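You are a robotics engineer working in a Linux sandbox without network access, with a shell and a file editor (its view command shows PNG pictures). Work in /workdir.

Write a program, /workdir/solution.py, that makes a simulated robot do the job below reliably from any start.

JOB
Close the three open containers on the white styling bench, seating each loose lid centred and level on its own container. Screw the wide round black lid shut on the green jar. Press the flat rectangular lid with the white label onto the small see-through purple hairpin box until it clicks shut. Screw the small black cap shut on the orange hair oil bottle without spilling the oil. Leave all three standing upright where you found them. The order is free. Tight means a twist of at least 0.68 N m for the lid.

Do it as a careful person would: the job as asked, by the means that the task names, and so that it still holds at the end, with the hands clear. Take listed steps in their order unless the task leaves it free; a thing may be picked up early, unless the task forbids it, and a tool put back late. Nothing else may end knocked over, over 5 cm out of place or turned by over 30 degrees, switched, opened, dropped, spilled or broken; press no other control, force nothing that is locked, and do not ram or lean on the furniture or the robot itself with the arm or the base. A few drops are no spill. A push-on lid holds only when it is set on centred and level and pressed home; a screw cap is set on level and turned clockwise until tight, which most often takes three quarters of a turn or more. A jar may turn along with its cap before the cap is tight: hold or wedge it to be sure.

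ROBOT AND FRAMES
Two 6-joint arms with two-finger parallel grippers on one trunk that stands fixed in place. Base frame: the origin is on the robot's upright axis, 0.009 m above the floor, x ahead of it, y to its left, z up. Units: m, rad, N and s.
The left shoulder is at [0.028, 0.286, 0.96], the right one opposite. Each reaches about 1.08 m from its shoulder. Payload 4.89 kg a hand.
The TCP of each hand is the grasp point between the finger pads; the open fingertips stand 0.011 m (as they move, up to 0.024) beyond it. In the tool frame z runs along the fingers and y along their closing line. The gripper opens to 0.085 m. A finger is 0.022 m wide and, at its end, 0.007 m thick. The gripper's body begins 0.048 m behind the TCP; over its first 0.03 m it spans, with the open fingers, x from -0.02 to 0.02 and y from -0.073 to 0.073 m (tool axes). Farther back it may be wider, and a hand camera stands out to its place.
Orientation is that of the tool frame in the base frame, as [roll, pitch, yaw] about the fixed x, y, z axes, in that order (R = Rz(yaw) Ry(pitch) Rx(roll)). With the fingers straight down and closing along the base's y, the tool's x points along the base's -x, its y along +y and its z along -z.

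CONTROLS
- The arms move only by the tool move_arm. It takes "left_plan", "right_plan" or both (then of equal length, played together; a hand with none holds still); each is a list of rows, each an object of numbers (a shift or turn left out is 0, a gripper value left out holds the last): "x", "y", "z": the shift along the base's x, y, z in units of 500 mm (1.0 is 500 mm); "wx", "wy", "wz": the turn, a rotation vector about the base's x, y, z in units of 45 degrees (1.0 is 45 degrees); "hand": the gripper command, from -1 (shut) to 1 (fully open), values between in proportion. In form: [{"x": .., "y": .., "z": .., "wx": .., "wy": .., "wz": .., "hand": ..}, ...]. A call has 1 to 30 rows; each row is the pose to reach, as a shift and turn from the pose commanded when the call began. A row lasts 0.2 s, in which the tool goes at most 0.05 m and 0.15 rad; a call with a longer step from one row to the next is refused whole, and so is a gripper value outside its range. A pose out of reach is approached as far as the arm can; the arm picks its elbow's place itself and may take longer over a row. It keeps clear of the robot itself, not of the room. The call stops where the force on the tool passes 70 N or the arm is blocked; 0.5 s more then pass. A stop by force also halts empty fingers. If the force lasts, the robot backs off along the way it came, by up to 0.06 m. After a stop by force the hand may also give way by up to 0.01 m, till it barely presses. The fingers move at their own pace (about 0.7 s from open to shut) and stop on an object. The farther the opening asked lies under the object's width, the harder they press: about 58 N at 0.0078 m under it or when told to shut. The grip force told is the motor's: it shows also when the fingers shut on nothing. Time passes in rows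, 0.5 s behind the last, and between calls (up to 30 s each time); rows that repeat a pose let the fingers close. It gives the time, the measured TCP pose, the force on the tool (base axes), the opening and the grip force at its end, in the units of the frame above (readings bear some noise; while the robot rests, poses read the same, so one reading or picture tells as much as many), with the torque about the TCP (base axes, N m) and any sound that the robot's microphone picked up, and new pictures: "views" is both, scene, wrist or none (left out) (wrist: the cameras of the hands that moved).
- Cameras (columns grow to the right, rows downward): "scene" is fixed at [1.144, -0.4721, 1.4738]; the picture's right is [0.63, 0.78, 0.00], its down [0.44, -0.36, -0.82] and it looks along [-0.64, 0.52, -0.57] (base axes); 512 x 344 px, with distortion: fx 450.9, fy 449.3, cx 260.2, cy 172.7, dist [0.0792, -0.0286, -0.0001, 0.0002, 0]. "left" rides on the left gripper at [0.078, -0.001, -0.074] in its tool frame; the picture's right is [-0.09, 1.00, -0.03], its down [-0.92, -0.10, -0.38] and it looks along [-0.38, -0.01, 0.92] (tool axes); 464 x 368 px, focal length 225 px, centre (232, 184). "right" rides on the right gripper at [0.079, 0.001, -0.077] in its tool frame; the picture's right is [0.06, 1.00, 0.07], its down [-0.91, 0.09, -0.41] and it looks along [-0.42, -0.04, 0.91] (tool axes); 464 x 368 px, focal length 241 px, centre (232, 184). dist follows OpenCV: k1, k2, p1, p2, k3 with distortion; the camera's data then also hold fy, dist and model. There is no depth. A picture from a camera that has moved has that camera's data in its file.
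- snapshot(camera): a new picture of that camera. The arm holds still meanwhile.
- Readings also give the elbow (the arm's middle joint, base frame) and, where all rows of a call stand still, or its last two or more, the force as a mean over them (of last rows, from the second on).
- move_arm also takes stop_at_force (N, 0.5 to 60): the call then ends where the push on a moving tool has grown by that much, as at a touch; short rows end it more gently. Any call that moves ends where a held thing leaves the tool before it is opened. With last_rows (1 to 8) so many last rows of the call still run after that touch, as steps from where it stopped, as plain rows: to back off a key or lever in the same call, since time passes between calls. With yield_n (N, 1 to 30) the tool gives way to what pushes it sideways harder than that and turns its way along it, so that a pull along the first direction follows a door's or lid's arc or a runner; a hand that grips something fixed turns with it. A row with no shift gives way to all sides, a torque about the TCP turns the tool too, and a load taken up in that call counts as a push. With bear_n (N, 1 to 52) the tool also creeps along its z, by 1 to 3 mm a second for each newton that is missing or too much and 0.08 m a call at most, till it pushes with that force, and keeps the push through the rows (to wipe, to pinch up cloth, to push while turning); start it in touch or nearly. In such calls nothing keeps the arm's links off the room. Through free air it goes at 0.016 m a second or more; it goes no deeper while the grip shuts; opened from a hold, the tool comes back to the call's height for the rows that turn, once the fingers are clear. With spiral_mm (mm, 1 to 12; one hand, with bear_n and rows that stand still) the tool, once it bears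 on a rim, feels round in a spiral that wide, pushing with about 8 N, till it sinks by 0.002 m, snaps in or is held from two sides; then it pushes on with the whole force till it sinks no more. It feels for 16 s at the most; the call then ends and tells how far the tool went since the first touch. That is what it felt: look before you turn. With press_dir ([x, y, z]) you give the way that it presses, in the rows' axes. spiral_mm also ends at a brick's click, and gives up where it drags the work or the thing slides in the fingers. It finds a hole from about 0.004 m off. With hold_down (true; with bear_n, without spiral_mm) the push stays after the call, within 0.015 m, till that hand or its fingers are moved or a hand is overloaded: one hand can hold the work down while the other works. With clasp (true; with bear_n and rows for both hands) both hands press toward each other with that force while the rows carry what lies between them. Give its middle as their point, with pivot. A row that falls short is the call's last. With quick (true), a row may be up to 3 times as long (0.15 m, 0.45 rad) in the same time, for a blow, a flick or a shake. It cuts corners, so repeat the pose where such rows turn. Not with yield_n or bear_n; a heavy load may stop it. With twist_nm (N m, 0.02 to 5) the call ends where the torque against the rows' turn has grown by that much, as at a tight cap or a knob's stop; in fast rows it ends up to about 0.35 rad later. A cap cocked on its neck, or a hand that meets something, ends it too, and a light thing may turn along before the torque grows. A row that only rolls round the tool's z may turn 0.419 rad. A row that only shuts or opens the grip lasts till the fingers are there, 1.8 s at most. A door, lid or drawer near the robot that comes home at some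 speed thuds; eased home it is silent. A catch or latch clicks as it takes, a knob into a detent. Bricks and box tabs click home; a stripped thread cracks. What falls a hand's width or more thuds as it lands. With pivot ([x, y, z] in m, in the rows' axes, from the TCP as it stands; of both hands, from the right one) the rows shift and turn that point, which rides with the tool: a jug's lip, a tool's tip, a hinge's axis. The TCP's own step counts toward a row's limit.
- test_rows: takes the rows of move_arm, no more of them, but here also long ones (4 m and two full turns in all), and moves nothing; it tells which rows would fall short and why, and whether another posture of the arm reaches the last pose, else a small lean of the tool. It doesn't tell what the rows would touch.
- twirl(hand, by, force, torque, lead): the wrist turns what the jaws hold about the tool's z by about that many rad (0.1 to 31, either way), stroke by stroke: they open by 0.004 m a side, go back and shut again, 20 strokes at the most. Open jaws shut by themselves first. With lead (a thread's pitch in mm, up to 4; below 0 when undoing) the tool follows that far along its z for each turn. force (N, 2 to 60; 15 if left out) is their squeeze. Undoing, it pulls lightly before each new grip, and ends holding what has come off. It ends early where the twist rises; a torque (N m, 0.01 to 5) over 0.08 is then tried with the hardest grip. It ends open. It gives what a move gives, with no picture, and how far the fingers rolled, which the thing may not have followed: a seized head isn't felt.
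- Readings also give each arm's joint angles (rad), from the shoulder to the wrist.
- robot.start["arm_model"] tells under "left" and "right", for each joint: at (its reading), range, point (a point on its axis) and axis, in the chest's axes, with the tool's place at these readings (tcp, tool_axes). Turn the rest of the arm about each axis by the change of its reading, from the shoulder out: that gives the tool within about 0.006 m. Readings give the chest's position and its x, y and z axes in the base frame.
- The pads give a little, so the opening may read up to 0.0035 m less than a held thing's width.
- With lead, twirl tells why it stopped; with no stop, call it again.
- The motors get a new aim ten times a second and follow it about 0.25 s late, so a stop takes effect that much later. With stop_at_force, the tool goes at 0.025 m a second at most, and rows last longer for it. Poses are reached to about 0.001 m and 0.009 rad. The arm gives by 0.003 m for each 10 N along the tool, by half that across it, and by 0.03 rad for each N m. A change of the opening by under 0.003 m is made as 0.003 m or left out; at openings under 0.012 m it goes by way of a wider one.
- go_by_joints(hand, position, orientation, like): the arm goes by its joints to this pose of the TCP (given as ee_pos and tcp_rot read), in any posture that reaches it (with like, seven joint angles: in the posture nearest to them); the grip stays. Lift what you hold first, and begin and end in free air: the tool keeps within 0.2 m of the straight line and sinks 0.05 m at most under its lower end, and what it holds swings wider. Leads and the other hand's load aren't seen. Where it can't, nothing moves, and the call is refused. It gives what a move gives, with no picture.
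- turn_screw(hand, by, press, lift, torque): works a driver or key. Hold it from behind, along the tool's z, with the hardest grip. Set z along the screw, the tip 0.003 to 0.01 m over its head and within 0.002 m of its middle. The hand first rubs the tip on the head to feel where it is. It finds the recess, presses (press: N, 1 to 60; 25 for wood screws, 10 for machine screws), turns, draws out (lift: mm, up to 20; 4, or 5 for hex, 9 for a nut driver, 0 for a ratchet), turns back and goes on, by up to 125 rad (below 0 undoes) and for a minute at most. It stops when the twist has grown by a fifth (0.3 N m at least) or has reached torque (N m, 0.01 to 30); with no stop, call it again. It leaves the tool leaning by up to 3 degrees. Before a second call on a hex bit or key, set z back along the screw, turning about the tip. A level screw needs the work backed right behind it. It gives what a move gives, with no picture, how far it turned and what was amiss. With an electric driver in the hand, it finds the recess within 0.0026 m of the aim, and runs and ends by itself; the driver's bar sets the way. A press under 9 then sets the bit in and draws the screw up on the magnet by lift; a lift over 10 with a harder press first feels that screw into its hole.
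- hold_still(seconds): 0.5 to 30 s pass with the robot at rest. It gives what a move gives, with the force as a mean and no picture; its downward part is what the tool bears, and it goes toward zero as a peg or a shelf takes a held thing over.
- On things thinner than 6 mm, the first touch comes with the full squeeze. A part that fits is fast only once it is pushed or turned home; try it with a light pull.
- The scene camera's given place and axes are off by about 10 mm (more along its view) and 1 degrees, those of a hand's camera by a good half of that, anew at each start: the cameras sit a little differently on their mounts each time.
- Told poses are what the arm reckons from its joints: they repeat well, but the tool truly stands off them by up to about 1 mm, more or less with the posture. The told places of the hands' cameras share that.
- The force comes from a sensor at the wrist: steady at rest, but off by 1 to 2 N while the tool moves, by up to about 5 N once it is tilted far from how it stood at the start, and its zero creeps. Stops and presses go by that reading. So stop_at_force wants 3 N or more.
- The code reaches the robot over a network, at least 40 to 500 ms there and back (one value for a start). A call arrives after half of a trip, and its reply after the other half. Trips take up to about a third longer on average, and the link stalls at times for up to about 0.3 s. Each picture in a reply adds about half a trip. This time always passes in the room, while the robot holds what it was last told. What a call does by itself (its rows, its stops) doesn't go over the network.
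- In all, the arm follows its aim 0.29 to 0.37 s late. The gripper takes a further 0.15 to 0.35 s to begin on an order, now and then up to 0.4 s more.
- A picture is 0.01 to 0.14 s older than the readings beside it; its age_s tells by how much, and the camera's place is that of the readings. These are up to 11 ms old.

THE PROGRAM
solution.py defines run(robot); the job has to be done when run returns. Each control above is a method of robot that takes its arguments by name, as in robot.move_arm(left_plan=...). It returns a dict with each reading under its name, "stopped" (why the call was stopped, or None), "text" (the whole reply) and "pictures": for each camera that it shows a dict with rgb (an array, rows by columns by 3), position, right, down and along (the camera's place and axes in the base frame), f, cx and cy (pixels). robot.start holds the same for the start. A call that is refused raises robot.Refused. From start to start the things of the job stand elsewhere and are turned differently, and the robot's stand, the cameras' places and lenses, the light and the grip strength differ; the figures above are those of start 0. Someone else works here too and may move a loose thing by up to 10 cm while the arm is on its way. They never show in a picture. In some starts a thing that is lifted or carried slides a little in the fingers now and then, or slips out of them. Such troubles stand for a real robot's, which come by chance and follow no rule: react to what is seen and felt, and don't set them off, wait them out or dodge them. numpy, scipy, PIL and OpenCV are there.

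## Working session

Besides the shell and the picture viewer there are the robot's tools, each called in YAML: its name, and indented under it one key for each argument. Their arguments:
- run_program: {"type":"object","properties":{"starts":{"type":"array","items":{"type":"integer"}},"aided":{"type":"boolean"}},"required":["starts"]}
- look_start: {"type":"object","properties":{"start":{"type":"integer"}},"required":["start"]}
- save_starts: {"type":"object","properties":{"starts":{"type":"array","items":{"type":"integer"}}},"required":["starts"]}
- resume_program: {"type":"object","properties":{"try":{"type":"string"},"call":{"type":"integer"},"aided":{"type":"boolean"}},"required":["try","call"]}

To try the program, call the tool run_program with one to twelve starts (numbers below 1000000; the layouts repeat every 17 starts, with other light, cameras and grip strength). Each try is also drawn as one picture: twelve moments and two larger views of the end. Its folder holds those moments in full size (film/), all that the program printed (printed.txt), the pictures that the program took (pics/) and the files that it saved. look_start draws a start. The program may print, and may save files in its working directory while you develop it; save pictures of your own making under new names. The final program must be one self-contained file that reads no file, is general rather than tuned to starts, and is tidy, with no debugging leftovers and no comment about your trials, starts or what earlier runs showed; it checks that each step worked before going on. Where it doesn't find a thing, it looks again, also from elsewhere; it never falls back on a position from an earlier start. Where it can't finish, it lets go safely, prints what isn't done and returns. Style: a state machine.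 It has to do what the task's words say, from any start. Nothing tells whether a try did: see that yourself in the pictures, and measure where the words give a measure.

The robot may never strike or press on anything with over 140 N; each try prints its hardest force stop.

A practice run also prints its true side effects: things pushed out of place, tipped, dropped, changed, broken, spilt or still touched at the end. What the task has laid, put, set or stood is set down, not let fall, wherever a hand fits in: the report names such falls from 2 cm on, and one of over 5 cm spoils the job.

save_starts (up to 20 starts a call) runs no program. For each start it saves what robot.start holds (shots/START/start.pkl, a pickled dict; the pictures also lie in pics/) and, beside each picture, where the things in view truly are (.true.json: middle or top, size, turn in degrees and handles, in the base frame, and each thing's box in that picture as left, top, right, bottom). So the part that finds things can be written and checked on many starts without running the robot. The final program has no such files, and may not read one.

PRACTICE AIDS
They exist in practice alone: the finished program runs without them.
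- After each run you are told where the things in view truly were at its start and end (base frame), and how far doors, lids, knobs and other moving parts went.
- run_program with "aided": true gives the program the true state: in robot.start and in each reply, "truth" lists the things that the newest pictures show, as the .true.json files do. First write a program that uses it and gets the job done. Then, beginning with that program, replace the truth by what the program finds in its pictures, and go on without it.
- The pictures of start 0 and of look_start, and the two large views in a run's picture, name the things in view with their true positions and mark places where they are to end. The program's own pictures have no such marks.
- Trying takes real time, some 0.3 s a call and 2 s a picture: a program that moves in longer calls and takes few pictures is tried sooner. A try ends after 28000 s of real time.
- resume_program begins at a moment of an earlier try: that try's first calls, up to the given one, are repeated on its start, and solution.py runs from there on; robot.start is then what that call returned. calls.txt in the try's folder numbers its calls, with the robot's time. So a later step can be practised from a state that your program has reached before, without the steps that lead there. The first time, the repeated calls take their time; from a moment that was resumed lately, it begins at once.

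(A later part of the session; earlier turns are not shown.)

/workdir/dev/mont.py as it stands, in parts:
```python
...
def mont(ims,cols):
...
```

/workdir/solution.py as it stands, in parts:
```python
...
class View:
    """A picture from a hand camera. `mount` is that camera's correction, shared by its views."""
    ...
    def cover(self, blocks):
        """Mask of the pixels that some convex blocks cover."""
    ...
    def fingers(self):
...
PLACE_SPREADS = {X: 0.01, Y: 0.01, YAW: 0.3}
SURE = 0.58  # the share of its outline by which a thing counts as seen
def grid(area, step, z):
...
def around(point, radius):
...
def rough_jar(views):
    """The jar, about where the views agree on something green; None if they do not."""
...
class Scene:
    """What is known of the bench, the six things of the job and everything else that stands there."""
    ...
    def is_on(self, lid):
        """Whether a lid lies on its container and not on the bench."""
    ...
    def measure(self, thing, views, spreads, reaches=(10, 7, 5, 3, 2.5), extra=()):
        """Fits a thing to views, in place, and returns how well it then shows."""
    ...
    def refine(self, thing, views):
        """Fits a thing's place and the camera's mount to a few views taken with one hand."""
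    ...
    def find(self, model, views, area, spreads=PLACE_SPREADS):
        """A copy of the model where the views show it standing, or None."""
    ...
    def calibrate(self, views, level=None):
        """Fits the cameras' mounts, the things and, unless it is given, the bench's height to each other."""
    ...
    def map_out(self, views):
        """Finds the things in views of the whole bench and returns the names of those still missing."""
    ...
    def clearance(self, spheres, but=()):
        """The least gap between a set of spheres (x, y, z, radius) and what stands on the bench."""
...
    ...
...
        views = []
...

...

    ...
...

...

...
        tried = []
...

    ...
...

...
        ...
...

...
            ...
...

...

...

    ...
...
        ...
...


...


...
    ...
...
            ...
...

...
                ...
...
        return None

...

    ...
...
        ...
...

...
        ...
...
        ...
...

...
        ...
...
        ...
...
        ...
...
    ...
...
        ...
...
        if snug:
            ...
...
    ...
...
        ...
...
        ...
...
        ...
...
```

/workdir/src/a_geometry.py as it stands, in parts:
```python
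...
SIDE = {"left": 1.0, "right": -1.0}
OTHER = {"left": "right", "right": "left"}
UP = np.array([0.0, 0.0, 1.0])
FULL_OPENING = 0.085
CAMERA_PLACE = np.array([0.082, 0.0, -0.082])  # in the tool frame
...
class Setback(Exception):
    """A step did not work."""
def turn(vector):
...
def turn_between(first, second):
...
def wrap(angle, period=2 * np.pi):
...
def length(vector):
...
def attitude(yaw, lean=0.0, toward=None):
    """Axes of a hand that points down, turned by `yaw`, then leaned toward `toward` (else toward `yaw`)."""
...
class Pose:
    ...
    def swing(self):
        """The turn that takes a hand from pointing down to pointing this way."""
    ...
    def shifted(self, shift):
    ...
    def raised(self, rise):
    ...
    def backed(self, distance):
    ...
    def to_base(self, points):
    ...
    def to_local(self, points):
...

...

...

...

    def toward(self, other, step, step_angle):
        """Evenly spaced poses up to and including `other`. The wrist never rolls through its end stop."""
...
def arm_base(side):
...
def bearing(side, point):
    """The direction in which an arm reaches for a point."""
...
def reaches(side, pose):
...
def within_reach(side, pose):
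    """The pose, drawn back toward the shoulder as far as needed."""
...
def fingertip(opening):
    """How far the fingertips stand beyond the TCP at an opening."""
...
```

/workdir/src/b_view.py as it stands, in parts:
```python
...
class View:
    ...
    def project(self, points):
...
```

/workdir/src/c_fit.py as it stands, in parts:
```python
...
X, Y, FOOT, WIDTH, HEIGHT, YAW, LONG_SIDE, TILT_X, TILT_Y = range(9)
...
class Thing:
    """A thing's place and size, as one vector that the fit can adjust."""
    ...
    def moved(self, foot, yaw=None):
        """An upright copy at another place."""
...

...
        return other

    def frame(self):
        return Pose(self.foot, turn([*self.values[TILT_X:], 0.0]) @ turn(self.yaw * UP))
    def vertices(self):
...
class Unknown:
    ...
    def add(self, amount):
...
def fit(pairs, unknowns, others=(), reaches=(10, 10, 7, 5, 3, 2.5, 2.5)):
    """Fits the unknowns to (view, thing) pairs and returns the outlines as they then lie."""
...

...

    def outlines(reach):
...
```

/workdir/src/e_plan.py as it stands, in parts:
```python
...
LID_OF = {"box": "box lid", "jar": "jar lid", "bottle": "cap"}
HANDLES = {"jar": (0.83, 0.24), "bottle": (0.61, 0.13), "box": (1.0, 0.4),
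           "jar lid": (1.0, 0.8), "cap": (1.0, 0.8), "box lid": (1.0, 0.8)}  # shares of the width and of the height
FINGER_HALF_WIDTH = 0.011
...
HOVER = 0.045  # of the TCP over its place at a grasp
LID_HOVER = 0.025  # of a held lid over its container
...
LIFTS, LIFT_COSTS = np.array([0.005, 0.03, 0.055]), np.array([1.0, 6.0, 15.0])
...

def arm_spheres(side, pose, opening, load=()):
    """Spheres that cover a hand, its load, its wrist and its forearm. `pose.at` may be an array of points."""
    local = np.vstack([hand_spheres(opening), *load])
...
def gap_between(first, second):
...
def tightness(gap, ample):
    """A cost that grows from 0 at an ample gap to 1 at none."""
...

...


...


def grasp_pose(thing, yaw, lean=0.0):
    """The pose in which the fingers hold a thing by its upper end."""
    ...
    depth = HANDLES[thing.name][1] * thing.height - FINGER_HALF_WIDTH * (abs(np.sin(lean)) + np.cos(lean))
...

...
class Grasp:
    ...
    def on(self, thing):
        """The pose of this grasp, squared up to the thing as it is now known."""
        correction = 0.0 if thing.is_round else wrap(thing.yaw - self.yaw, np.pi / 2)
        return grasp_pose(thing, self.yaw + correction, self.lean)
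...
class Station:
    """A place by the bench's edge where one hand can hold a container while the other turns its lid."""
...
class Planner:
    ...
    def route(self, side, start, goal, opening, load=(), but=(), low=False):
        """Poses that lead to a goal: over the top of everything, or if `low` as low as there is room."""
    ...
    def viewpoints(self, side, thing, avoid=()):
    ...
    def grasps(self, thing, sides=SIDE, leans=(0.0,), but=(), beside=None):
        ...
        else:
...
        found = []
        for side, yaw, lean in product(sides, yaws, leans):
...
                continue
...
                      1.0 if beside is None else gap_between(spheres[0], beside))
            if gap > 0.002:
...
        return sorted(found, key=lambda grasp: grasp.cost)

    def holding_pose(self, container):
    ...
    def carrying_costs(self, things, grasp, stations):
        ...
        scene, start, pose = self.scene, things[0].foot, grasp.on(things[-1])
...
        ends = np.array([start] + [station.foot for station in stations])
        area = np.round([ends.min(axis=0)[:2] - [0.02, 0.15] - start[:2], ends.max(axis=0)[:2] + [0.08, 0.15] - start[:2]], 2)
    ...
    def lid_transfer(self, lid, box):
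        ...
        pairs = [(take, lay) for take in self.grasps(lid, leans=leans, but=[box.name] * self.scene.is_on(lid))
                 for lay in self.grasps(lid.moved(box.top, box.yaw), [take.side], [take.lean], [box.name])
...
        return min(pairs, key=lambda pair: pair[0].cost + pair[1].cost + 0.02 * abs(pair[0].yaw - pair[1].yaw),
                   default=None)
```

View /workdir/dev/a.png

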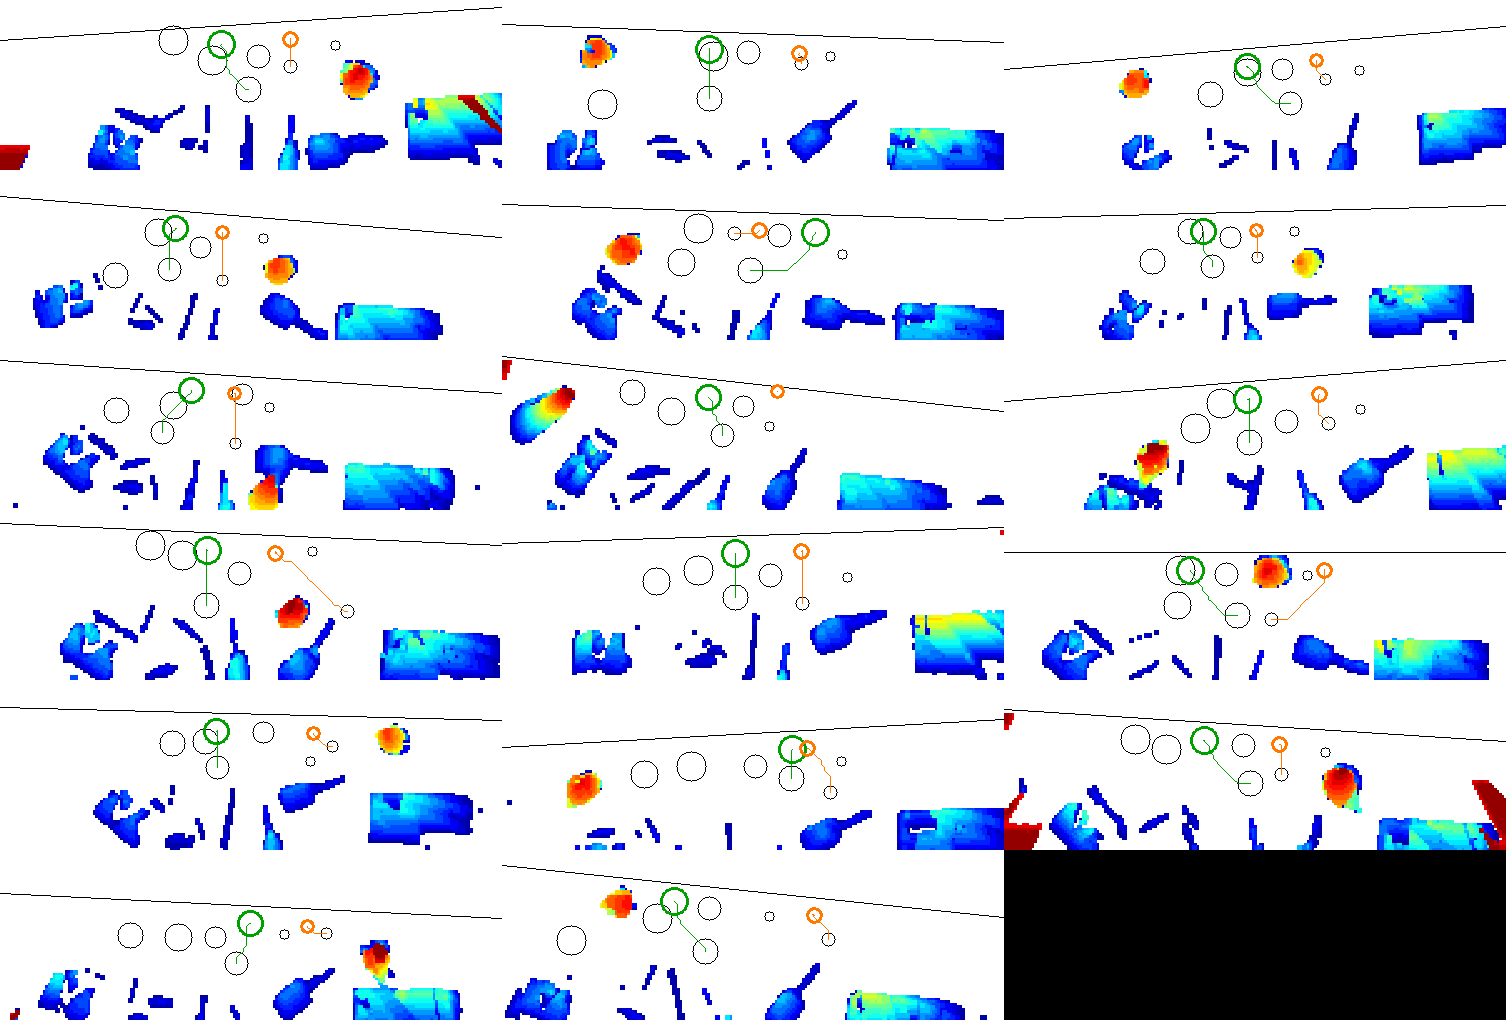

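```bash
cd /workdir && python3 - <<'E'
s=open('src/e_plan.py').read()
s=s.replace('''def handle_width(thing):
    return HANDLES[thing.name][0] * thing.width


def opening_for(thing):
    return min(FULL_OPENING, handle_width(thing) + 0.018)
''','''def handle_width(thing, yaw=0.0):
    """How wide a thing is between the fingers of a hand with that yaw."""
    lengthwise = not thing.is_round and abs(wrap(yaw - thing.yaw, np.pi)) > np.pi / 4
    return thing.width * (thing.values[LONG_SIDE] if lengthwise else HANDLES[thing.name][0])


def opening_for(thing, yaw=0.0):
    return min(FULL_OPENING, handle_width(thing, yaw) + 0.014)
''').replace("fingertip(handle_width(thing))","fingertip(min(handle_width(thing, yaw), FULL_OPENING))").replace("wrap(thing.yaw - self.yaw, np.pi)","wrap(thing.yaw - self.yaw, np.pi / 2)")
s=s.replace("    return Pose(thing.top - depth * UP, axes).backed(fingertip(min(handle_width(thing, yaw), FULL_OPENING)) - FINGER_HALF_WIDTH)","    return Pose(thing.top - depth * UP, axes).backed(fingertip(handle_width(thing, yaw)) - FINGER_HALF_WIDTH)")
a=s.index("        else:\n            yaws = [yaw for yaw in wrap"); b=s.index("        return sorted(found")
s=s[:a]+'''        else:
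            yaws = [yaw for yaw in wrap(thing.yaw + np.arange(4) * np.pi / 2) if abs(yaw) < 2.4]
        found = []
        for side, yaw, lean in product(sides, yaws, leans):
            poses = grasp_pose(thing, yaw, lean).shifted(np.outer([0.0, 0.02, HOVER], UP))
            play = opening_for(thing, yaw) - handle_width(thing, yaw)
            if play < 0.003 or not reaches(side, poses).all():
                continue
            spheres = arm_spheres(side, poses, opening_for(thing, yaw))
            gap = min(self.scene.clearance(spheres, [thing.name, *but]).min(),
                      poses.to_base(CAMERA_PLACE)[0, 2] - 0.028 - self.scene.level,
                      1.0 if beside is None else gap_between(spheres[0], beside))
            if gap > 0.002:
                cost = 0.3 * tightness(gap, 0.025) + tightness(play, 0.016) + 0.4 * abs(lean)
                cost += 0.02 * abs(yaw - bearing(side, thing.foot)) + 0.1 * length(thing.foot - arm_base(side))
                found.append(Grasp(side, yaw, lean, cost))
'''+s[b:]
s=s.replace("opening_for(things[-1]),\n","opening,\n").replace("        ends = np.array([start] + [station.foot","        opening = opening_for(things[-1], grasp.yaw)\n        ends = np.array([start] + [station.foot")
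s=s.replace('''[take.side], [take.lean], [box.name])]
''','''[take.side], [take.lean], [box.name])
                 if abs(wrap(take.yaw - lid.yaw - lay.yaw + box.yaw, np.pi)) < 0.1]
''')
open('src/e_plan.py','w').write(s)
E
cat > src/f_arm.py <<'E'
# --------------------------------------------------------------------------
# Working the arms
# --------------------------------------------------------------------------

class Link:
    """The way to the robot; it keeps the newest readings and the sounds heard."""

    def __init__(self, robot):
        self.robot, self.readings, self.sounds = robot, dict(robot.start), []

    def call(self, control, **arguments):
        try:
            reply = getattr(self.robot, control)(**arguments)
        except self.robot.Refused as refusal:
            raise Setback(f"{control} was refused: {refusal}") from refusal
        self.readings.update(reply)
        self.sounds += re.findall(r"heard: (.*)", reply["text"])
        return reply


class Arm:
    def __init__(self, link, side, mount):
        self.link, self.side, self.mount = link, side, mount
        self.load = {}  # the frames of the things carried, in the tool frame, by name
        self.held_width = None

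    def reading(self, name):
        return np.array(self.link.readings[f"{self.side}_{name}"], float)

    pose = property(lambda self: Pose(self.reading("ee_pos"),
                                      Rotation.from_euler("xyz", self.reading("tcp_rot")).as_matrix()))
    opening = property(lambda self: float(np.clip(self.reading("gripper_width"), 0, FULL_OPENING)))
    holds = property(lambda self: self.held_width is not None and abs(self.opening - self.held_width) < 0.004)

    def follow(self, poses, opening=None, **options):
        """Moves through poses, one a row, and returns why that was stopped, or None."""
        start = self.pose
        for first in range(0, len(poses), 30):
            rows = []
            for pose in poses[first:first + 30]:
                numbers = [*(pose.at - start.at) / 0.5, *turn_between(start.axes, pose.axes) / (np.pi / 4)]
                if opening is not None:
                    numbers.append(np.clip(2 * opening / FULL_OPENING - 1, -1, 1))
                rows.append(dict(zip(("x", "y", "z", "wx", "wy", "wz", "hand"), map(float, numbers))))
            stopped = self.link.call("move_arm", **{f"{self.side}_plan": rows}, **options)["stopped"]
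            if stopped:
                return stopped
            start = pose
        return None

    def go_through(self, poses, opening=None):
        stopped = self.follow(poses + poses[-1:], opening)
        if stopped:
            raise Setback(f"the {self.side} hand was stopped: {stopped}")
        if length(self.pose.at - poses[-1].at) > 0.015:
            raise Setback(f"the {self.side} hand fell short of its aim")

    def go(self, pose, step=0.025, opening=None):
        self.go_through(self.pose.toward(pose, step, 0.14), opening)

    def settle(self, pose):
        """Takes out what error a move has left."""
        for _ in range(2):
            if length(self.pose.at - pose.at) > 0.0003 or length(turn_between(self.pose.axes, pose.axes)) > 0.003:
                self.go(pose)

    def feel(self, pose, step=0.0025, force=4.0):
        """Creeps to a pose and returns whether something was touched on the way."""
        stopped = self.follow(self.pose.toward(pose, step, 0.05), stop_at_force=force)
        if stopped and "force" not in stopped:
            raise Setback(f"the {self.side} hand was stopped: {stopped}")
        return stopped is not None

    def bear(self, force, **options):
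        return self.follow([self.pose] * 5, bear_n=force, **options)

    def open(self, opening):
        self.load, self.held_width = {}, None
        self.follow([self.pose], opening)

    def grip(self, width, squeeze=FULL_OPENING):
        """Shuts the fingers on something of about that width."""
        self.follow([self.pose], width - squeeze)
        if not (-0.005 < self.opening - width < 0.003 and self.reading("grip_force") > 5):
            raise Setback(f"the {self.side} fingers shut to {self.opening:.4f} m instead of {width:.4f} m")
        self.held_width = self.opening

    def look(self):
        picture = self.link.call("snapshot", camera=self.side)["pictures"][self.side]
        return View(picture, self.pose, self.opening, self.mount)


E
cat > src/g_job.py <<'E'
# --------------------------------------------------------------------------
# Skills: looking at, taking, carrying and setting down things
# --------------------------------------------------------------------------

# Viewpoints of the left hand as (x, y, yaw, lean); the right hand takes their mirror images.
FIRST_LOOKS = ((0.72, 0.25, -1.3, 0.25), (0.72, 0.25, -0.2, 0.45))
TOUR = ((0.70, 0.60, 0, 0.2), (0.86, 0.56, -1.5, 0), (0.86, 0.30, -1.5, 0), (0.84, 0.04, -1.5, 0),
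        (0.70, 0.00, 0, 0.3), (0.82, 0.12, 1.3, 0), (0.86, 0.44, 1.5, 0), (0.72, 0.30, 0, 0.2))
FIRST_LOOK_HEIGHT = 1.24


class Skills:
    def __init__(self, robot):
        self.link, self.scene = Link(robot), Scene()
        self.planner = Planner(self.scene)
        self.arms = {side: Arm(self.link, side, self.scene.mounts[side]) for side in SIDE}
        self.recent = []  # the views in which a thing was last located

    things = property(lambda self: self.scene.things)

    @staticmethod
    def parking_pose(side, z):
        return Pose(np.array([0.54, 0.48 * SIDE[side], z]), attitude(0.0))

    def look_round(self, stops, z, shift=0.0):
        """Views from a row of viewpoints at one height, with one hand after the other."""
        views = []
        for side, arm in self.arms.items():
            for x, y, yaw, lean in stops:
                pose = Pose(np.array([x, (y + shift) * SIDE[side], z]), attitude(yaw * SIDE[side], lean))
                arm.go(within_reach(side, pose), 0.04, FULL_OPENING)
                views.append(arm.look())
            arm.go(self.parking_pose(side, z), 0.04)
        return views

    def travel(self, arm, goal, opening=None, but=(), low=False):
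        """Takes a hand to a pose by a free way, after getting the other one out of the way if that is idle."""
        other = self.arms[OTHER[arm.side]]
        if other.held_width is None:
            self.park(other)
        load = [np.column_stack([frame.to_base(self.things[name].frame().to_local(spheres[:, :3])), spheres[:, 3]])
                for name, frame in arm.load.items() for spheres in [self.things[name].spheres()]]
        arm.go_through(self.planner.route(arm.side, arm.pose, goal, max(arm.opening, opening or 0.0), load,
                                          [*but, *arm.load], low))
        if opening is not None and abs(opening - arm.opening) > 0.002:
            arm.open(opening)

    def park(self, arm):
        goal = self.parking_pose(arm.side, self.scene.level + 0.27)
        if length(arm.pose.at - goal.at) > 0.06:
            arm.go_through(self.planner.route(arm.side, arm.pose, goal, arm.opening))

    def nearest_arm(self, thing):
        return min(self.arms.values(), key=lambda arm: length(thing.foot - arm_base(arm.side)))

    def touch_bench(self):
        """The height of the bench, felt at a free spot among the things."""
        middle = np.mean([thing.foot for thing in self.things.values()], axis=0)
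        arm = self.arms["left" if middle[1] > 0 else "right"]
        spots = grid(around(middle, 0.15), 0.02, self.scene.level + fingertip(0.0)).reshape(-1, 3)
        poses = Pose(spots, attitude(0.0))
        room = np.minimum(self.scene.clearance(arm_spheres(arm.side, poses, 0.0)), 0.04)
        room = np.minimum(room, self.scene.edge.to_local(spots)[:, 0]) * reaches(arm.side, poses.raised(HOVER))
        pose = Pose(spots[np.argmax(room - 0.01 * np.linalg.norm(spots - middle, axis=1))], poses.axes)
        arm.open(0.0)
        self.travel(arm, pose.raised(HOVER))
        touched = arm.feel(pose.raised(0.012), 0.005) or arm.feel(pose.raised(-0.012), 0.0015)
        felt = arm.pose.at[2] - fingertip(0.0)
        arm.go(pose.raised(HOVER))
        return felt if touched and abs(felt - self.scene.level) < 0.008 else self.scene.level

    def places_of(self, name):
        """Models of a thing for each place where it may now be, with the area to search for it."""
        thing = self.things[name]
        places = [(thing.moved([*thing.foot[:2], self.scene.level]), around(thing.foot, 0.22))]
        for container in (self.things[other] for other, lid in LID_OF.items() if lid == name):
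            places.append((thing.moved(container.top - 0.4 * thing.height * UP), around(container.foot, 0.13)))
        return places[::-1] if self.scene.is_on(thing) else places

    def locate(self, name, arm):
        """Looks at a thing from above, following it if it has moved, and returns it as it now stands."""
        tried = []
        for _ in range(4):
            expected, views = self.things[name], []
            for pose in sorted(self.planner.viewpoints(arm.side, expected, tried),
                               key=lambda pose: abs(pose.yaw - arm.pose.yaw)):
                self.travel(arm, pose, FULL_OPENING)
                views.append(arm.look())
            tried += views
            thing = self.search(name, views) or self.search(name, tried)
            if thing:
                self.things[name], self.recent = thing, views
                if length((thing.foot - expected.foot)[:2]) < 0.04:
                    self.follow_neighbours(name, views)
                    return thing
                tried = []
        raise Lost(name)

    def search(self, name, views):
        for model, area in self.places_of(name):
            spreads = {**PLACE_SPREADS, FOOT: 0.01} if self.scene.is_on(model) else PLACE_SPREADS
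            thing = self.scene.find(model, views, area, spreads)
            if thing and abs(thing.foot[2] - model.foot[2]) < 0.013:
                return thing
        return None

    def follow_neighbours(self, name, views):
        """Notes the new place of any other thing that the views show to have been moved."""
        for other in list(self.things.values()):
            if other.name == name or self.scene.is_on(self.things[LID_OF.get(other.name, other.name)]):
                continue
            if self.scene.measure(other.moved(other.foot), views, PLACE_SPREADS) < SURE:
                self.things[other.name] = self.scene.find(other, views, around(other.foot, 0.14)) or other

    def confirm(self, name, arm):
        """A last, close look at a thing just located."""
        view, known = arm.look(), self.things[name]
        thing = known.moved(known.foot)
        if self.scene.measure(thing, [view], PLACE_SPREADS) < 0.4 or length(thing.foot - known.foot) > 0.005:
            raise Setback(f"the {name} is no longer where it was")
        self.scene.refine(thing, self.recent + [view])
        self.things[name] = thing
        return thing

    def take(self, names, grasp):
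        """Grips the last of some stacked things, which has just been located with the same hand."""
        arm, thing = self.arms[grasp.side], self.things[names[-1]]
        opening, width = opening_for(thing, grasp.yaw), handle_width(thing, grasp.yaw)
        arm.open(opening)
        self.travel(arm, grasp.on(thing).raised(HOVER), but=names)
        thing = self.confirm(thing.name, arm)
        pose = grasp.on(thing)
        arm.settle(pose.raised(HOVER - 0.015))
        if thing.name == "box lid" and not self.scene.is_on(thing):
            touched = arm.feel(pose.raised(0.008), 0.004) or arm.feel(pose.raised(-0.016), 0.0015)
            sunk = fingertip(width) - fingertip(opening) + 0.001
            if not touched or abs(arm.pose.at[2] + sunk - pose.at[2]) > 0.003:
                raise Setback("the fingers did not reach the bench beside the box lid")
            arm.go(arm.pose.raised(sunk))
        elif arm.feel(pose, 0.004):
            raise Setback(f"the fingers met something on their way round the {thing.name}")
        arm.grip(width, 0.006 if thing.kind.colour == "purple" else FULL_OPENING)
        local = arm.pose.to_local(thing.foot) * [1, 0, 1]
        shift = (arm.pose.to_base(local) - thing.foot) * [1, 1, 0]
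        for name in names:
            held = self.things[name]
            self.things[name] = held.moved([*(thing.foot + shift)[:2], held.foot[2]])
            arm.load[name] = arm.pose.relative(self.things[name].frame())

    def check_load(self, arm, name):
        """Looks at how a thing sits in the fingers, and notes it if it has slid."""
        if not arm.holds:
            raise Setback(f"the {name} has slipped out of the fingers")
        expected = self.things[name].placed(arm.pose.carrying(arm.load[name]))
        thing, view = expected.placed(expected.frame()), arm.look()
        self.things[name] = expected
        as_taken = self.scene.measure(expected.placed(expected.frame()), [view], {X: 3e-4, Y: 3e-4, FOOT: 3e-4}, (3, 2.5))
        spreads = {X: 0.004, Y: 0.004, FOOT: 0.006, YAW: 0.05, TILT_X: 0.05, TILT_Y: 0.05}
        as_fitted = self.scene.measure(thing, [view], spreads, (22, 22, 16, 12, 8, 5, 3, 2.5))
        note("load", name, as_taken, as_fitted, (thing.foot - expected.foot) @ arm.pose.axes * 1e3, np.degrees(thing.tilt))
        if as_fitted > max(SURE, as_taken + 0.15):
            arm.load[name] = arm.pose.relative(thing.frame())

    def set_down(self, arm, lowest):
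        """Lowers what a hand carries until the frame of its `lowest` thing stands, and lets go."""
        height = arm.pose.to_base(arm.load[lowest].at)[2] - self.scene.level
        if not arm.feel(arm.pose.raised(-height - 0.02), 0.0015):
            raise Setback(f"the {lowest} did not come to stand on the bench")
        self.let_go(arm)

    def let_go(self, arm):
        for name, frame in arm.load.items():
            thing = self.things[name].placed(arm.pose.carrying(frame))
            self.things[name] = thing.moved(thing.foot)
        arm.open(min(FULL_OPENING, arm.opening + 0.014))
        arm.go(within_reach(arm.side, arm.pose.raised(HOVER)), 0.015)

    def carry(self, names, stations):
        """Carries stacked things, just located, low over the bench to the best of some stations."""
        grasp, station, way = self.planner.carriage([self.things[name] for name in names], stations)
        arm, start = self.arms[grasp.side], self.things[names[0]].foot
        if self.recent[0].mount is not arm.mount:
            self.locate(names[-1], arm)
        if length((self.things[names[-1]].foot - start)[:2]) > 0.006:
            raise Setback(f"the {names[0]} has been moved")
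        self.take(names, grasp)
        way = ndimage.uniform_filter1d(np.array(way), 3, axis=0, mode="nearest")
        way = np.vstack([LIFTS[0] * UP, way, station.foot - self.things[names[0]].foot + LIFTS[0] * UP])
        way[-1, 2] = LIFTS[0]
        arm.go_through([arm.pose.shifted(shift) for shift in way])
        self.check_load(arm, names[-1])
        self.set_down(arm, names[0])
        return station


class Lost(Setback):
    """A thing is not near the place where it was."""


# --------------------------------------------------------------------------
# The job, as a state machine: each state is a method that returns the next
# --------------------------------------------------------------------------

TIGHT = 0.68  # N m
TWISTS = {"jar": 1.3, "bottle": 1.0}  # N m
PRESS_FORCES = (15, 30, 42, 52)  # N
SETBACKS_ALLOWED = 8  # for each container


class Job(Skills):
    def __init__(self, robot):
        super().__init__(robot)
        self.homes = {}  # where the containers that have been carried off were found
        self.closed = set()
        self.setbacks = dict.fromkeys([None, *LID_OF], 0)
        self.name = None  # of the container in work
        self.turner = self.holder = self.laying = None

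    container = property(lambda self: self.things[self.name])
    lid = property(lambda self: self.things[LID_OF[self.name]])

    def run(self):
        state = self.survey
        while state:
            try:
                note("STATE", state.__name__, self.name)
                state = state()
            except Setback as setback:
                print(f"setback: {setback}")
                self.setbacks[self.name] += 1
                state = self.recover
                if DEV_STOP: break
        self.report()

    def survey(self):
        """Finds the bench and the things on it."""
        for shift in (0.0, 0.1, -0.08):
            first = self.look_round(FIRST_LOOKS, FIRST_LOOK_HEIGHT, shift)
            jar = rough_jar(first)
            views = first + self.look_round(TOUR, jar.foot[2] + 0.26 if jar else FIRST_LOOK_HEIGHT, shift)
            missing = self.scene.map_out(views)
            if not missing:
                self.scene.calibrate(views, self.touch_bench())
                return self.choose
        print(f"not found: {', '.join(missing)}")
        return None

    def choose(self):
        """Picks the container to work on."""
        for self.name in LID_OF:
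            if self.name not in self.closed:
                return self.fetch_box_lid if self.name == "box" else self.bring_to_edge
            if self.name in self.homes:
                return self.take_home
        return self.stand_clear

    def stand_clear(self):
        for arm in self.arms.values():
            self.park(arm)
        return None

    def recover(self):
        return None

    def report(self):
        print("closed", self.closed, "away", list(self.homes))

    # ---- the box

    def fetch_box_lid(self):
        transfer = self.planner.lid_transfer(self.lid, self.container)
        if transfer is None:
            raise Setback("the box lid cannot be taken to the box")
        arm = self.turner = self.arms[transfer[0].side]
        box = self.locate("box", arm)
        self.locate("box lid", arm)
        take, self.laying = self.planner.lid_transfer(self.lid, box)
        self.take(["box lid"], take)
        return self.lay_box_lid

    def lay_box_lid(self):
        arm, box = self.turner, self.container
        self.travel(arm, self.laying.on(self.lid.moved(box.top, box.yaw)).raised(LID_HOVER), low=True)
        self.check_load(arm, "box lid")
        seen = box.moved(box.foot)
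        mark = self.scene.measure(seen, [arm.look()], PLACE_SPREADS)
        note("box under lid", mark, (seen.foot - box.foot) * 1e3)
        yaw = self.lid.yaw + wrap(box.yaw - self.lid.yaw, np.pi)
        pose = self.lid.moved(box.top, yaw).frame().holding(arm.load["box lid"])
        arm.settle(pose.raised(0.02))
        if not arm.feel(pose.raised(-0.012), 0.0015):
            raise Setback("the box lid did not come to lie on the box")
        note("lay depth", (arm.pose.at - pose.at) * 1e3)
        self.let_go(arm)
        return self.press_box_lid

    def press_box_lid(self):
        arm = self.turner
        seen = self.lid.moved(self.lid.foot)
        note("lid on box", self.scene.measure(seen, [arm.look()], PLACE_SPREADS), (seen.foot - self.container.top) * 1e3)
        arm.open(0.0)
        pose = Pose(self.container.top + self.lid.height * UP, arm.pose.axes).backed(fingertip(0.0))
        arm.settle(pose.raised(0.02))
        if not arm.feel(pose.raised(-0.008), 0.0015):
            raise Setback("the box lid does not lie on the box")
        note("press depth", (arm.pose.at - pose.at) * 1e3)
        for force in PRESS_FORCES:
            arm.bear(force, press_dir=[0, 0, -1])
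            if any("snap" in sound or "click" in sound for sound in self.link.sounds):
                self.closed.add("box")
                break
        arm.go(pose.raised(HOVER))
        if "box" not in self.closed:
            raise Setback("the box lid did not click")
        return self.choose

    # ---- the jar and the bottle

    def bring_to_edge(self):
        stations = self.planner.stations(self.container, self.lid)
        grasp = self.planner.carriage([self.container], stations)[0]
        container = self.locate(self.name, self.arms[grasp.side])
        stations = self.planner.stations(container, self.lid)
        here = [station for station in stations if length(station.foot - container.foot) < 1e-6]
        if here:
            station = min(here, key=lambda station: station.cost)
        else:
            self.homes.setdefault(self.name, container.foot)
            station = self.carry([self.name], stations)
        self.turner, self.holder = self.arms[station.turner], self.arms[OTHER[station.turner]]
        return self.hold_container

    def hold_container(self):
        arm = self.holder
        container = self.locate(self.name, arm)
        pose = self.planner.holding_pose(container)
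        snug = container.width > FULL_OPENING - 0.008
        first = pose.raised(container.foot[2] + 0.78 * container.height + FINGER_HALF_WIDTH - pose.at[2]) if snug else pose
        self.travel(arm, first.backed(0.1))
        arm.settle(first.backed(container.radius + 0.02))
        if arm.feel(first, 0.004):
            raise Setback(f"the hand met something on its way round the {self.name}")
        if snug:
            arm.grip(handle_width(container))
            arm.open(FULL_OPENING)
            if arm.feel(pose):
                raise Setback(f"the hand does not fit round the {self.name}")
        arm.grip(container.width - 0.001)
        return self.fetch_lid

    def fetch_lid(self):
        arm = self.turner
        self.locate(self.name, arm)
        self.locate(self.lid.name, arm)
        grasps = self.planner.grasps(self.lid, [arm.side], beside=arm_spheres(self.holder.side, self.holder.pose, self.holder.opening))
        self.take([self.lid.name], grasps[0])
        return self.seat_lid

    def seat_lid(self):
        arm, container, name = self.turner, self.container, self.lid.name
        self.travel(arm, self.lid.moved(container.top).frame().holding(arm.load[name]).raised(LID_HOVER), low=True)
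        self.check_load(arm, name)
        pose = self.lid.moved(container.top).frame().holding(arm.load[name])
        arm.settle(pose.raised(0.018))
        if not arm.feel(pose.raised(-self.lid.height - 0.008), 0.002):
            raise Setback(f"the {name} did not meet the {self.name}")
        note("seat depth", (arm.pose.at - pose.at) * 1e3)
        if pose.at[2] - arm.pose.at[2] < 0.35 * self.lid.height:
            arm.bear(10, spiral_mm=5)
            note("spiral depth", (arm.pose.at - pose.at) * 1e3)
        if pose.at[2] - arm.pose.at[2] < 0.35 * self.lid.height:
            raise Setback(f"the {name} did not sink onto the {self.name}")
        return self.tighten_lid

    def tighten_lid(self):
        arm = self.turner
        for _ in range(2):
            reply = self.link.call("twirl", hand=arm.side, by=7.0, force=30, torque=0.5, lead=4)
            if reply["stopped"]:
                break
        arm.load = {}
        arm.grip(self.lid.width)
        slack = arm.reading("ft_torque")[2]
        for _ in range(15):
            twist = arm.reading("ft_torque")[2] - slack
            if twist > 0.92 * TWISTS[self.name]:
                break
            arm.go(Pose(arm.pose.at, turn(-max(0.01, (TWISTS[self.name] - twist) / 17) * UP) @ arm.pose.axes))
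        self.things[self.lid.name] = self.lid.moved(self.container.top - 0.75 * self.lid.height * UP)
        self.let_go(arm)
        seen = self.lid.moved(self.lid.foot)
        note("closed lid", self.scene.measure(seen, [arm.look()], {FOOT: .01, X: .001, Y: .001}), (seen.top - self.container.top) * 1e3)
        self.closed.add(self.name)
        return self.release_container

    def release_container(self):
        arm = self.holder
        arm.open(FULL_OPENING)
        arm.go(arm.pose.backed(0.1), 0.008)
        return self.choose

    def take_home(self):
        station = Station(self.homes[self.name], 0.0)
        grasp = self.planner.carriage([self.container, self.lid], [station])[0]
        lid = self.locate(self.lid.name, self.arms[grasp.side])
        self.things[self.name] = self.container.moved([*lid.foot[:2], self.scene.level])
        self.carry([self.name, lid.name], [station])
        del self.homes[self.name]
        return self.choose


def run(robot):
    Job(robot).run()
E
python3 - <<'E'
s=open('/workdir/src/a_geometry.py').read()
s=s.replace('''    def toward(self, other''','''    def relative(self, frame):
        """A frame as seen from this pose."""
        return Pose(self.to_local(frame.at), self.axes.T @ frame.axes)

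    def carrying(self, relative):
        """Where a frame is that rides with this pose."""
        return Pose(self.to_base(relative.at), self.axes @ relative.axes)

    def holding(self, relative):
        """The pose from which this frame is seen as `relative`."""
        axes = self.axes @ relative.axes.T
        return Pose(self.at - axes @ relative.at, axes)

    def toward(self, other''')
open('/workdir/src/a_geometry.py','w').write(s)
s=open('/workdir/src/c_fit.py').read()
s=s.replace('''    def frame(self):''','''    def placed(self, frame):
        """A copy in any attitude."""
        upside_down = Pose(frame.at, frame.axes * [-1, 1, -1])
        other = self.moved(frame.at, upside_down.yaw)
        other.values[TILT_X:] = upside_down.swing[:2]
        return other

    def frame(self):''')
s=s.replace('''    hidden = [(view.fingers() | view.cover([o.vertices() for o in others if o.name != thing.name])).astype(np.float32)
              for view, thing in pairs]
''','''    def in_front(thing):
        return [other.vertices() for other in others if other.name != thing.name and other.top[2] > thing.foot[2] + 0.02 * (other.foot[2] < thing.foot[2] - 0.02)]

    hidden = [(view.fingers() | view.cover(in_front(thing))).astype(np.float32) for view, thing in pairs]
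''')
open('/workdir/src/c_fit.py','w').write(s)
E
cat > dev/hook.py <<'E'


# ---------------- development hook
import builtins, pickle, time, traceback
DEV_STOP = True
_f = open('out.txt', 'w', buffering=1)
def _s(a):
    if isinstance(a, (np.ndarray, list, tuple)) and len(a) and not isinstance(a[0], str): return '(' + ' '.join(f'{x:.1f}' for x in a) + ')'
    return f'{a:.2f}' if isinstance(a, (float, np.floating)) else str(a)
def note(*a): builtins.print(' ', *map(_s, a), file=_f)
def print(*a): builtins.print(*a); builtins.print('PRINT', *a, file=_f)
_N = {'hair clay jar': 'jar', 'hair oil bottle': 'bottle', 'hairpin box': 'box', 'hairpin box lid': 'box lid'}
class _Proxy:
    def __init__(s, r): s.r = r; s.start = r.start; s.Refused = r.Refused; s.n = 0; s.T = {}; s.last = dict(r.start); s.pics = []; s.job = None
    def __getattr__(s, name):
        def f(**k):
            s.n += 1
            rep = getattr(s.r, name)(**k); s.last.update(rep); l = s.last
            h = k.get('hand') or k.get('camera') or ('left' if 'left_plan' in k else 'right')
            if name == 'snapshot':
                tr = rep.get('truth') or []; tr = tr if isinstance(tr, list) else tr.get('things', []); ch = []
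                for t in tr:
                    n = _N.get(t['name']) or (t['name'] == 'lid' and ('jar lid' if max(t['size']) > .05 else 'cap')) or (t['name'] == 'brush pot' and 'pot')
                    if n:
                        d = f"{n}[{t['centre'][0]*1e3:.0f} {t['centre'][1]*1e3:.0f} {t['foot_top_z'][0]*1e3:.0f}-{t['foot_top_z'][1]*1e3:.0f} y{t['yaw']:.0f} t{t['tilt']:.0f}]"
                        if s.T.get(n, (0,))[0] != d: ch.append(d)
                        s.T[n] = (d, t)
                builtins.print(f'#{s.n} look {h[0]}', *(['TRUE'] + ch if ch else []), file=_f)
                s.pics.append((s.n, h, rep['pictures'][h], {a: b for a, b in l.items() if a.startswith(h)}, {n: t[1] for n, t in s.T.items()}, s.job.scene.mounts[h].copy(), {n: t.values.copy() for n, t in s.job.things.items()}))
            else:
                ex = [x[:110] for x in rep['text'].split('\n') if x and not x.startswith(('left_', 'right_', 'chest', 'clock', 'pictures', 'left joints', 'right joints'))]
                P = Pose(np.array(l[h + '_ee_pos']), Rotation.from_euler('xyz', l[h + '_tcp_rot']).as_matrix())
                o = ' '.join(f'{a}={b}' for a, b in k.items() if 'plan' not in a and a != 'hand')
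                builtins.print(f"#{s.n} {name[:5]} {h[0]} n{len(k.get(h + '_plan', []))} {o} t={l['clock']:.0f} p{_s(P.at*1e3)} yaw{np.degrees(P.yaw):.0f} l{np.degrees(length(P.swing)):.1f} F{_s(l[h+'_ft_force'])} Tz{l[h+'_ft_torque'][2]:.2f} w{l[h+'_gripper_width']*1e3:.1f} g{l[h+'_grip_force']:.0f}", *ex, file=_f)
            return rep
        return f
def run(robot):
    p = _Proxy(robot); p.job = Job(p)
    try: p.job.run()
    except Exception: builtins.print('CRASH', traceback.format_exc(), file=_f); raise
    finally:
        sc = p.job.scene
        pickle.dump(p.pics, open('pics.pkl', 'wb'))
        if sc.room is not None: pickle.dump((sc.level, sc.edge.at, sc.edge_yaw, sc.edge_span, sc.voxels[:1, :1, :1], sc.room.astype(np.float16)), open('scene.pkl', 'wb'))
E
cat > dev/mk.sh <<'E'
#!/bin/bash
cd /workdir; cat src/*.py dev/hook.py "$@" > solution.py; python3 -m pyflakes solution.py 2>/dev/null | head; python3 -c "import ast;ast.parse(open('solution.py').read())"
E
dev/mk.sh
```

```text
(no output)
```

run_program:
  starts: [10]
  aided: true

```text
start 10: the program ran to its end; ended at 171 s after 82 calls; force stops 0; side effects: none; picture: runs/014_start10/film.png
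truly, at the start (base frame, m): hair clay jar middle [0.835, -0.058, 0.829], turned 149.0 degrees; hairpin box middle [0.782, -0.31, 0.823], turned 62.0 degrees; hair oil bottle middle [0.855, 0.156, 0.866], turned 50.0 degrees; hairpin box lid middle [0.748, -0.177, 0.806], turned -145.0 degrees; hairpin middle [0.772, -0.304, 0.808], turned 65.0 degrees; hairpin middle [0.782, -0.31, 0.808], turned 61.0 degrees; lid middle [0.769, 0.3, 0.813], turned -96.0 degrees; hairpin middle [0.792, -0.315, 0.808], turned 57.0 degrees
truly, at the end (base frame, m): hair clay jar middle [0.835, -0.058, 0.829], turned 149.0 degrees; hairpin box middle [0.782, -0.312, 0.823], turned 62.0 degrees; hair oil bottle middle [0.855, 0.156, 0.866], turned 50.0 degrees; hairpin box lid middle [0.782, -0.312, 0.846], turned -119.0 degrees; hairpin middle [0.782, -0.313, 0.808], turned 61.0 degrees; hairpin middle [0.772, -0.307, 0.808], turned 65.0 degrees; hairpin middle [0.792, -0.318, 0.808], turned 57.0 degrees; purple clip jaw middle [0.97, -0.213, 0.817], turned to -0.0 degrees (shut 0.0, open 32.0); sectioning clip middle [0.97, -0.214, 0.804], turned 132.0 degrees; roller tray middle [0.994, -0.472, 0.819], turned -91.0 degrees; teal clip jaw middle [0.999, -0.136, 0.817], turned to -0.0 degrees (shut 0.0, open 32.0); sectioning clip middle [0.999, -0.136, 0.804], turned 63.0 degrees; orange clip jaw middle [1.047, -0.166, 0.817], turned to -0.0 degrees (shut 0.0, open 32.0); sectioning clip middle [1.047, -0.166, 0.804], turned -90.0 degrees; lid middle [0.769, 0.3, 0.813], turned -96.0 degrees; lid middle [0.764, 0.055, 0.81], turned -129.0 degrees
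truly, parts that move: teal straightener arm turns from -6 (shut) to 0 (open) degrees: -6 at the start, -6 to -6 on the way, -6 at the end; curling tong lever turns from 0 (shut) to 22 (open) degrees: -0 at the start, -0 to -0 on the way, -0 at the end; teal straightener switch turns from -10 (shut) to 10 (open) degrees: -10 at the start, -10 to -10 on the way, -10 at the end; brush drawer slides from 0 (shut) to 402 (open) mm: 0 at the start, 0 to 0 on the way, 0 at the end; teal clip jaw turns from 0 (shut) to 32 (open) degrees: -0 at the start, -0 to -0 on the way, -0 at the end; purple clip jaw turns from 0 (shut) to 32 (open) degrees: -0 at the start, -0 to -0 on the way, -0 at the end; orange clip jaw turns from 0 (shut) to 32 (open) degrees: -0 at the start, -0 to -0 on the way, -0 at the end; roller drawer slides from 0 (shut) to 402 (open) mm: 0 at the start, 0 to 0 on the way, 0 at the end
setback: the right hand fell short of its aim
closed {'box'} away []
```

```bash
cd /workdir && tail -n +45 runs/014_start10/out.txt | cut -c1-260
```

```text
#44 move_ r n8  t=84 p(539.5 -479.7 1040.4) yaw0 l0.3 F(0.4 0.1 -0.4) Tz0.01 w85.3 g0
#45 move_ r n1  t=91 p(539.8 -479.6 1040.4) yaw0 l0.2 F(0.4 0.2 0.0) Tz0.01 w0.0 g53
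#46 move_ r n23  t=96 p(722.5 -36.3 872.9) yaw-0 l0.2 F(-0.2 -0.2 -0.1) Tz-0.01 w0.0 g53
#47 move_ r n7 stop_at_force=4.0 t=99 p(722.6 -36.9 840.5) yaw0 l0.4 F(-0.2 -0.3 -0.3) Tz-0.01 w0.0 g53
#48 move_ r n17 stop_at_force=4.0 t=102 p(722.8 -37.1 826.6) yaw0 l0.3 F(-0.3 -0.1 0.2) Tz-0.02 w0.0 g52 stopped in row 12 (right hand): the force on the tool changed by as much as was asked; the commanded pose now 
#49 move_ r n3  t=103 p(722.6 -36.5 873.2) yaw0 l0.2 F(-0.6 -0.1 -0.7) Tz-0.03 w0.0 g53
  STATE choose None
  STATE fetch_box_lid box
#50 move_ r n17  t=108 p(782.9 -311.3 1016.9) yaw-77 l0.2 F(-0.2 0.3 -0.4) Tz0.00 w0.0 g53
#51 move_ r n1  t=110 p(783.0 -311.0 1017.0) yaw-77 l0.2 F(-0.3 0.3 -0.4) Tz-0.01 w85.3 g0
#52 look r
#53 move_ r n25  t=116 p(783.0 -310.8 1017.0) yaw103 l0.3 F(0.2 0.2 -0.3) Tz0.01 w85.3 g0
#54 look r
#55 move_ r n7  t=119 p(749.3 -177.8 1017.3) yaw77 l0.0 F(0.2 -0.3 -0.2) Tz0.00 w85.3 g0
#56 look r
#57 move_ r n24  t=126 p(749.6 -176.6 1017.7) yaw-103 l0.1 F(0.0 0.1 -0.7) Tz-0.01 w85.3 g0
#58 look r
#59 move_ r n1  t=128 p(749.6 -176.6 1017.8) yaw-103 l0.1 F(0.1 0.3 -0.8) Tz-0.02 w65.1 g0
#60 move_ r n25  t=134 p(749.3 -178.2 868.3) yaw35 l0.1 F(0.0 0.2 0.0) Tz0.04 w65.1 g0
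#61 look r
#62 move_ r n2  t=136 p(748.5 -177.6 854.1) yaw35 l0.1 F(0.1 0.0 0.2) Tz0.00 w65.1 g0
#63 move_ r n2  t=137 p(749.5 -178.2 854.2) yaw35 l0.1 F(-0.1 0.1 0.4) Tz0.00 w65.1 g0
#64 move_ r n6 stop_at_force=4.0 t=139 p(749.9 -177.2 831.6) yaw35 l0.0 F(-0.1 0.4 0.6) Tz0.00 w65.1 g0
#65 move_ r n16 stop_at_force=4.0 t=142 p(749.4 -176.9 820.0) yaw35 l0.1 F(-0.3 0.0 1.0) Tz0.01 w65.1 g0 stopped in row 11 (right hand): the force on the tool changed by as much as was asked; the commanded pose now 
#66 move_ r n2  t=143 p(749.5 -177.0 824.2) yaw35 l0.1 F(0.1 0.3 -0.8) Tz-0.02 w65.1 g0
#67 move_ r n1  t=145 p(749.5 -177.1 824.2) yaw35 l0.1 F(0.1 0.1 -0.4) Tz-0.02 w50.8 g29
  STATE lay_box_lid box
#68 move_ r n9  t=148 p(782.6 -310.4 886.8) yaw61 l0.5 F(-0.4 0.4 -0.5) Tz0.00 w50.8 g29
#69 look r TRUE box lid[782 -311 865-873 y-119 t0]
  load box lid 0.65 0.82 (-1.2 0.0 0.7) 0.64
#70 look r
  box under lid 0.95 (-0.2 0.3 0.0)
#71 move_ r n2  t=150 p(783.7 -311.0 883.3) yaw62 l0.9 F(0.1 0.2 -0.3) Tz-0.02 w50.8 g29
#72 move_ r n2  t=151 p(782.8 -311.5 883.1) yaw61 l1.0 F(0.1 0.8 0.0) Tz0.00 w50.8 g29
#73 move_ r n22 stop_at_force=4.0 t=155 p(783.2 -311.4 865.8) yaw61 l0.8 F(-0.3 0.1 1.4) Tz0.00 w50.8 g29 stopped in row 15 (right hand): the force on the tool changed by as much as was asked; the commanded pose now 
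  lay depth (0.2 -0.3 2.8)
#74 move_ r n1  t=157 p(783.2 -311.3 865.8) yaw61 l0.8 F(0.0 0.1 0.1) Tz0.01 w64.9 g0
#75 move_ r n5  t=159 p(782.5 -311.1 910.7) yaw61 l0.8 F(0.4 0.2 -0.7) Tz-0.01 w64.9 g0
  STATE press_box_lid box
#76 look r TRUE box[782 -309 803-842 y62 t0] box lid[782 -312 844-851 y-119 t0]
  lid on box 0.78 (0.0 -1.3 2.8)
#77 move_ r n1  t=161 p(782.6 -311.1 910.6) yaw61 l0.8 F(0.2 0.2 -0.4) Tz-0.01 w0.0 g48
#78 move_ r n2  t=162 p(783.3 -310.2 889.2) yaw61 l0.8 F(0.3 0.1 0.3) Tz0.00 w0.0 g48
#79 move_ r n19 stop_at_force=4.0 t=166 p(783.1 -310.2 874.8) yaw61 l0.8 F(0.2 -0.1 1.2) Tz0.02 w0.0 g56 stopped in row 13 (right hand): the force on the tool changed by as much as was asked; the commanded pose now 
  press depth (-0.1 0.2 5.6)
#80 move_ r n5 bear_n=15 press_dir=[0, 0, -1] t=168 p(783.7 -310.4 874.1) yaw61 l0.8 F(-0.1 -0.9 13.4) Tz0.01 w0.0 g56
#81 move_ r n5 bear_n=30 press_dir=[0, 0, -1] t=170 p(783.8 -308.5 873.0) yaw61 l0.6 F(-4.3 2.9 31.2) Tz0.01 w0.0 g56 heard: snap
#82 move_ r n3  t=171 p(782.4 -312.2 898.4) yaw61 l1.3 F(0.1 0.2 -0.2) Tz-0.02 w0.0 g48
PRINT setback: the right hand fell short of its aim
PRINT closed {'box'} away []
```

```bash
cd /workdir && cat >> dev/vl.py <<'E'
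def pics(d):
    out={}
    for n,h,p,l,T,m,th in pickle.load(open(d+'/pics.pkl','rb')):
        v=View(p,Pose(np.array(l[h+'_ee_pos']),Rotation.from_euler('xyz',l[h+'_tcp_rot']).as_matrix()),min(l[h+'_gripper_width'],.085),m); v.T=T; v.side=h; v.things={}
        for k,val in th.items(): v.things[k]=Thing(k,val[:3]); v.things[k].values[:]=val
        out[n]=v
    return out
def rundir(s): return sorted(glob.glob(f'/workdir/runs/*_start{s}'))[-1] if '_' not in str(s) else f'/workdir/runs/{s}'
E
cat > dev/show.py <<'E'
from vl import *
ims=[]
for a in sys.argv[1:]:
    s,ns=a.split(':'); P=pics(rundir(s))
    for n in ns.split(','):
        v=P[int(n)]; im=np.ascontiguousarray(v.rgb.astype(np.uint8)[:,:,::-1])
        for t in v.things.values():
            if v.holds(t.foot): cv2.polylines(im,[cv2.convexHull(np.round(v.project(t.vertices())*16).astype(np.int32))],True,(255,255,0),1,cv2.LINE_AA,4)
        cv2.putText(im,f'{s} #{n}',(3,15),0,0.5,(0,0,255)); ims.append(im)
cv2.imwrite('/workdir/dev/a.png',mont(ims,min(3,len(ims))))
E
python3 -W ignore dev/show.py 10:61,69,76
```

```text
(no output)
```

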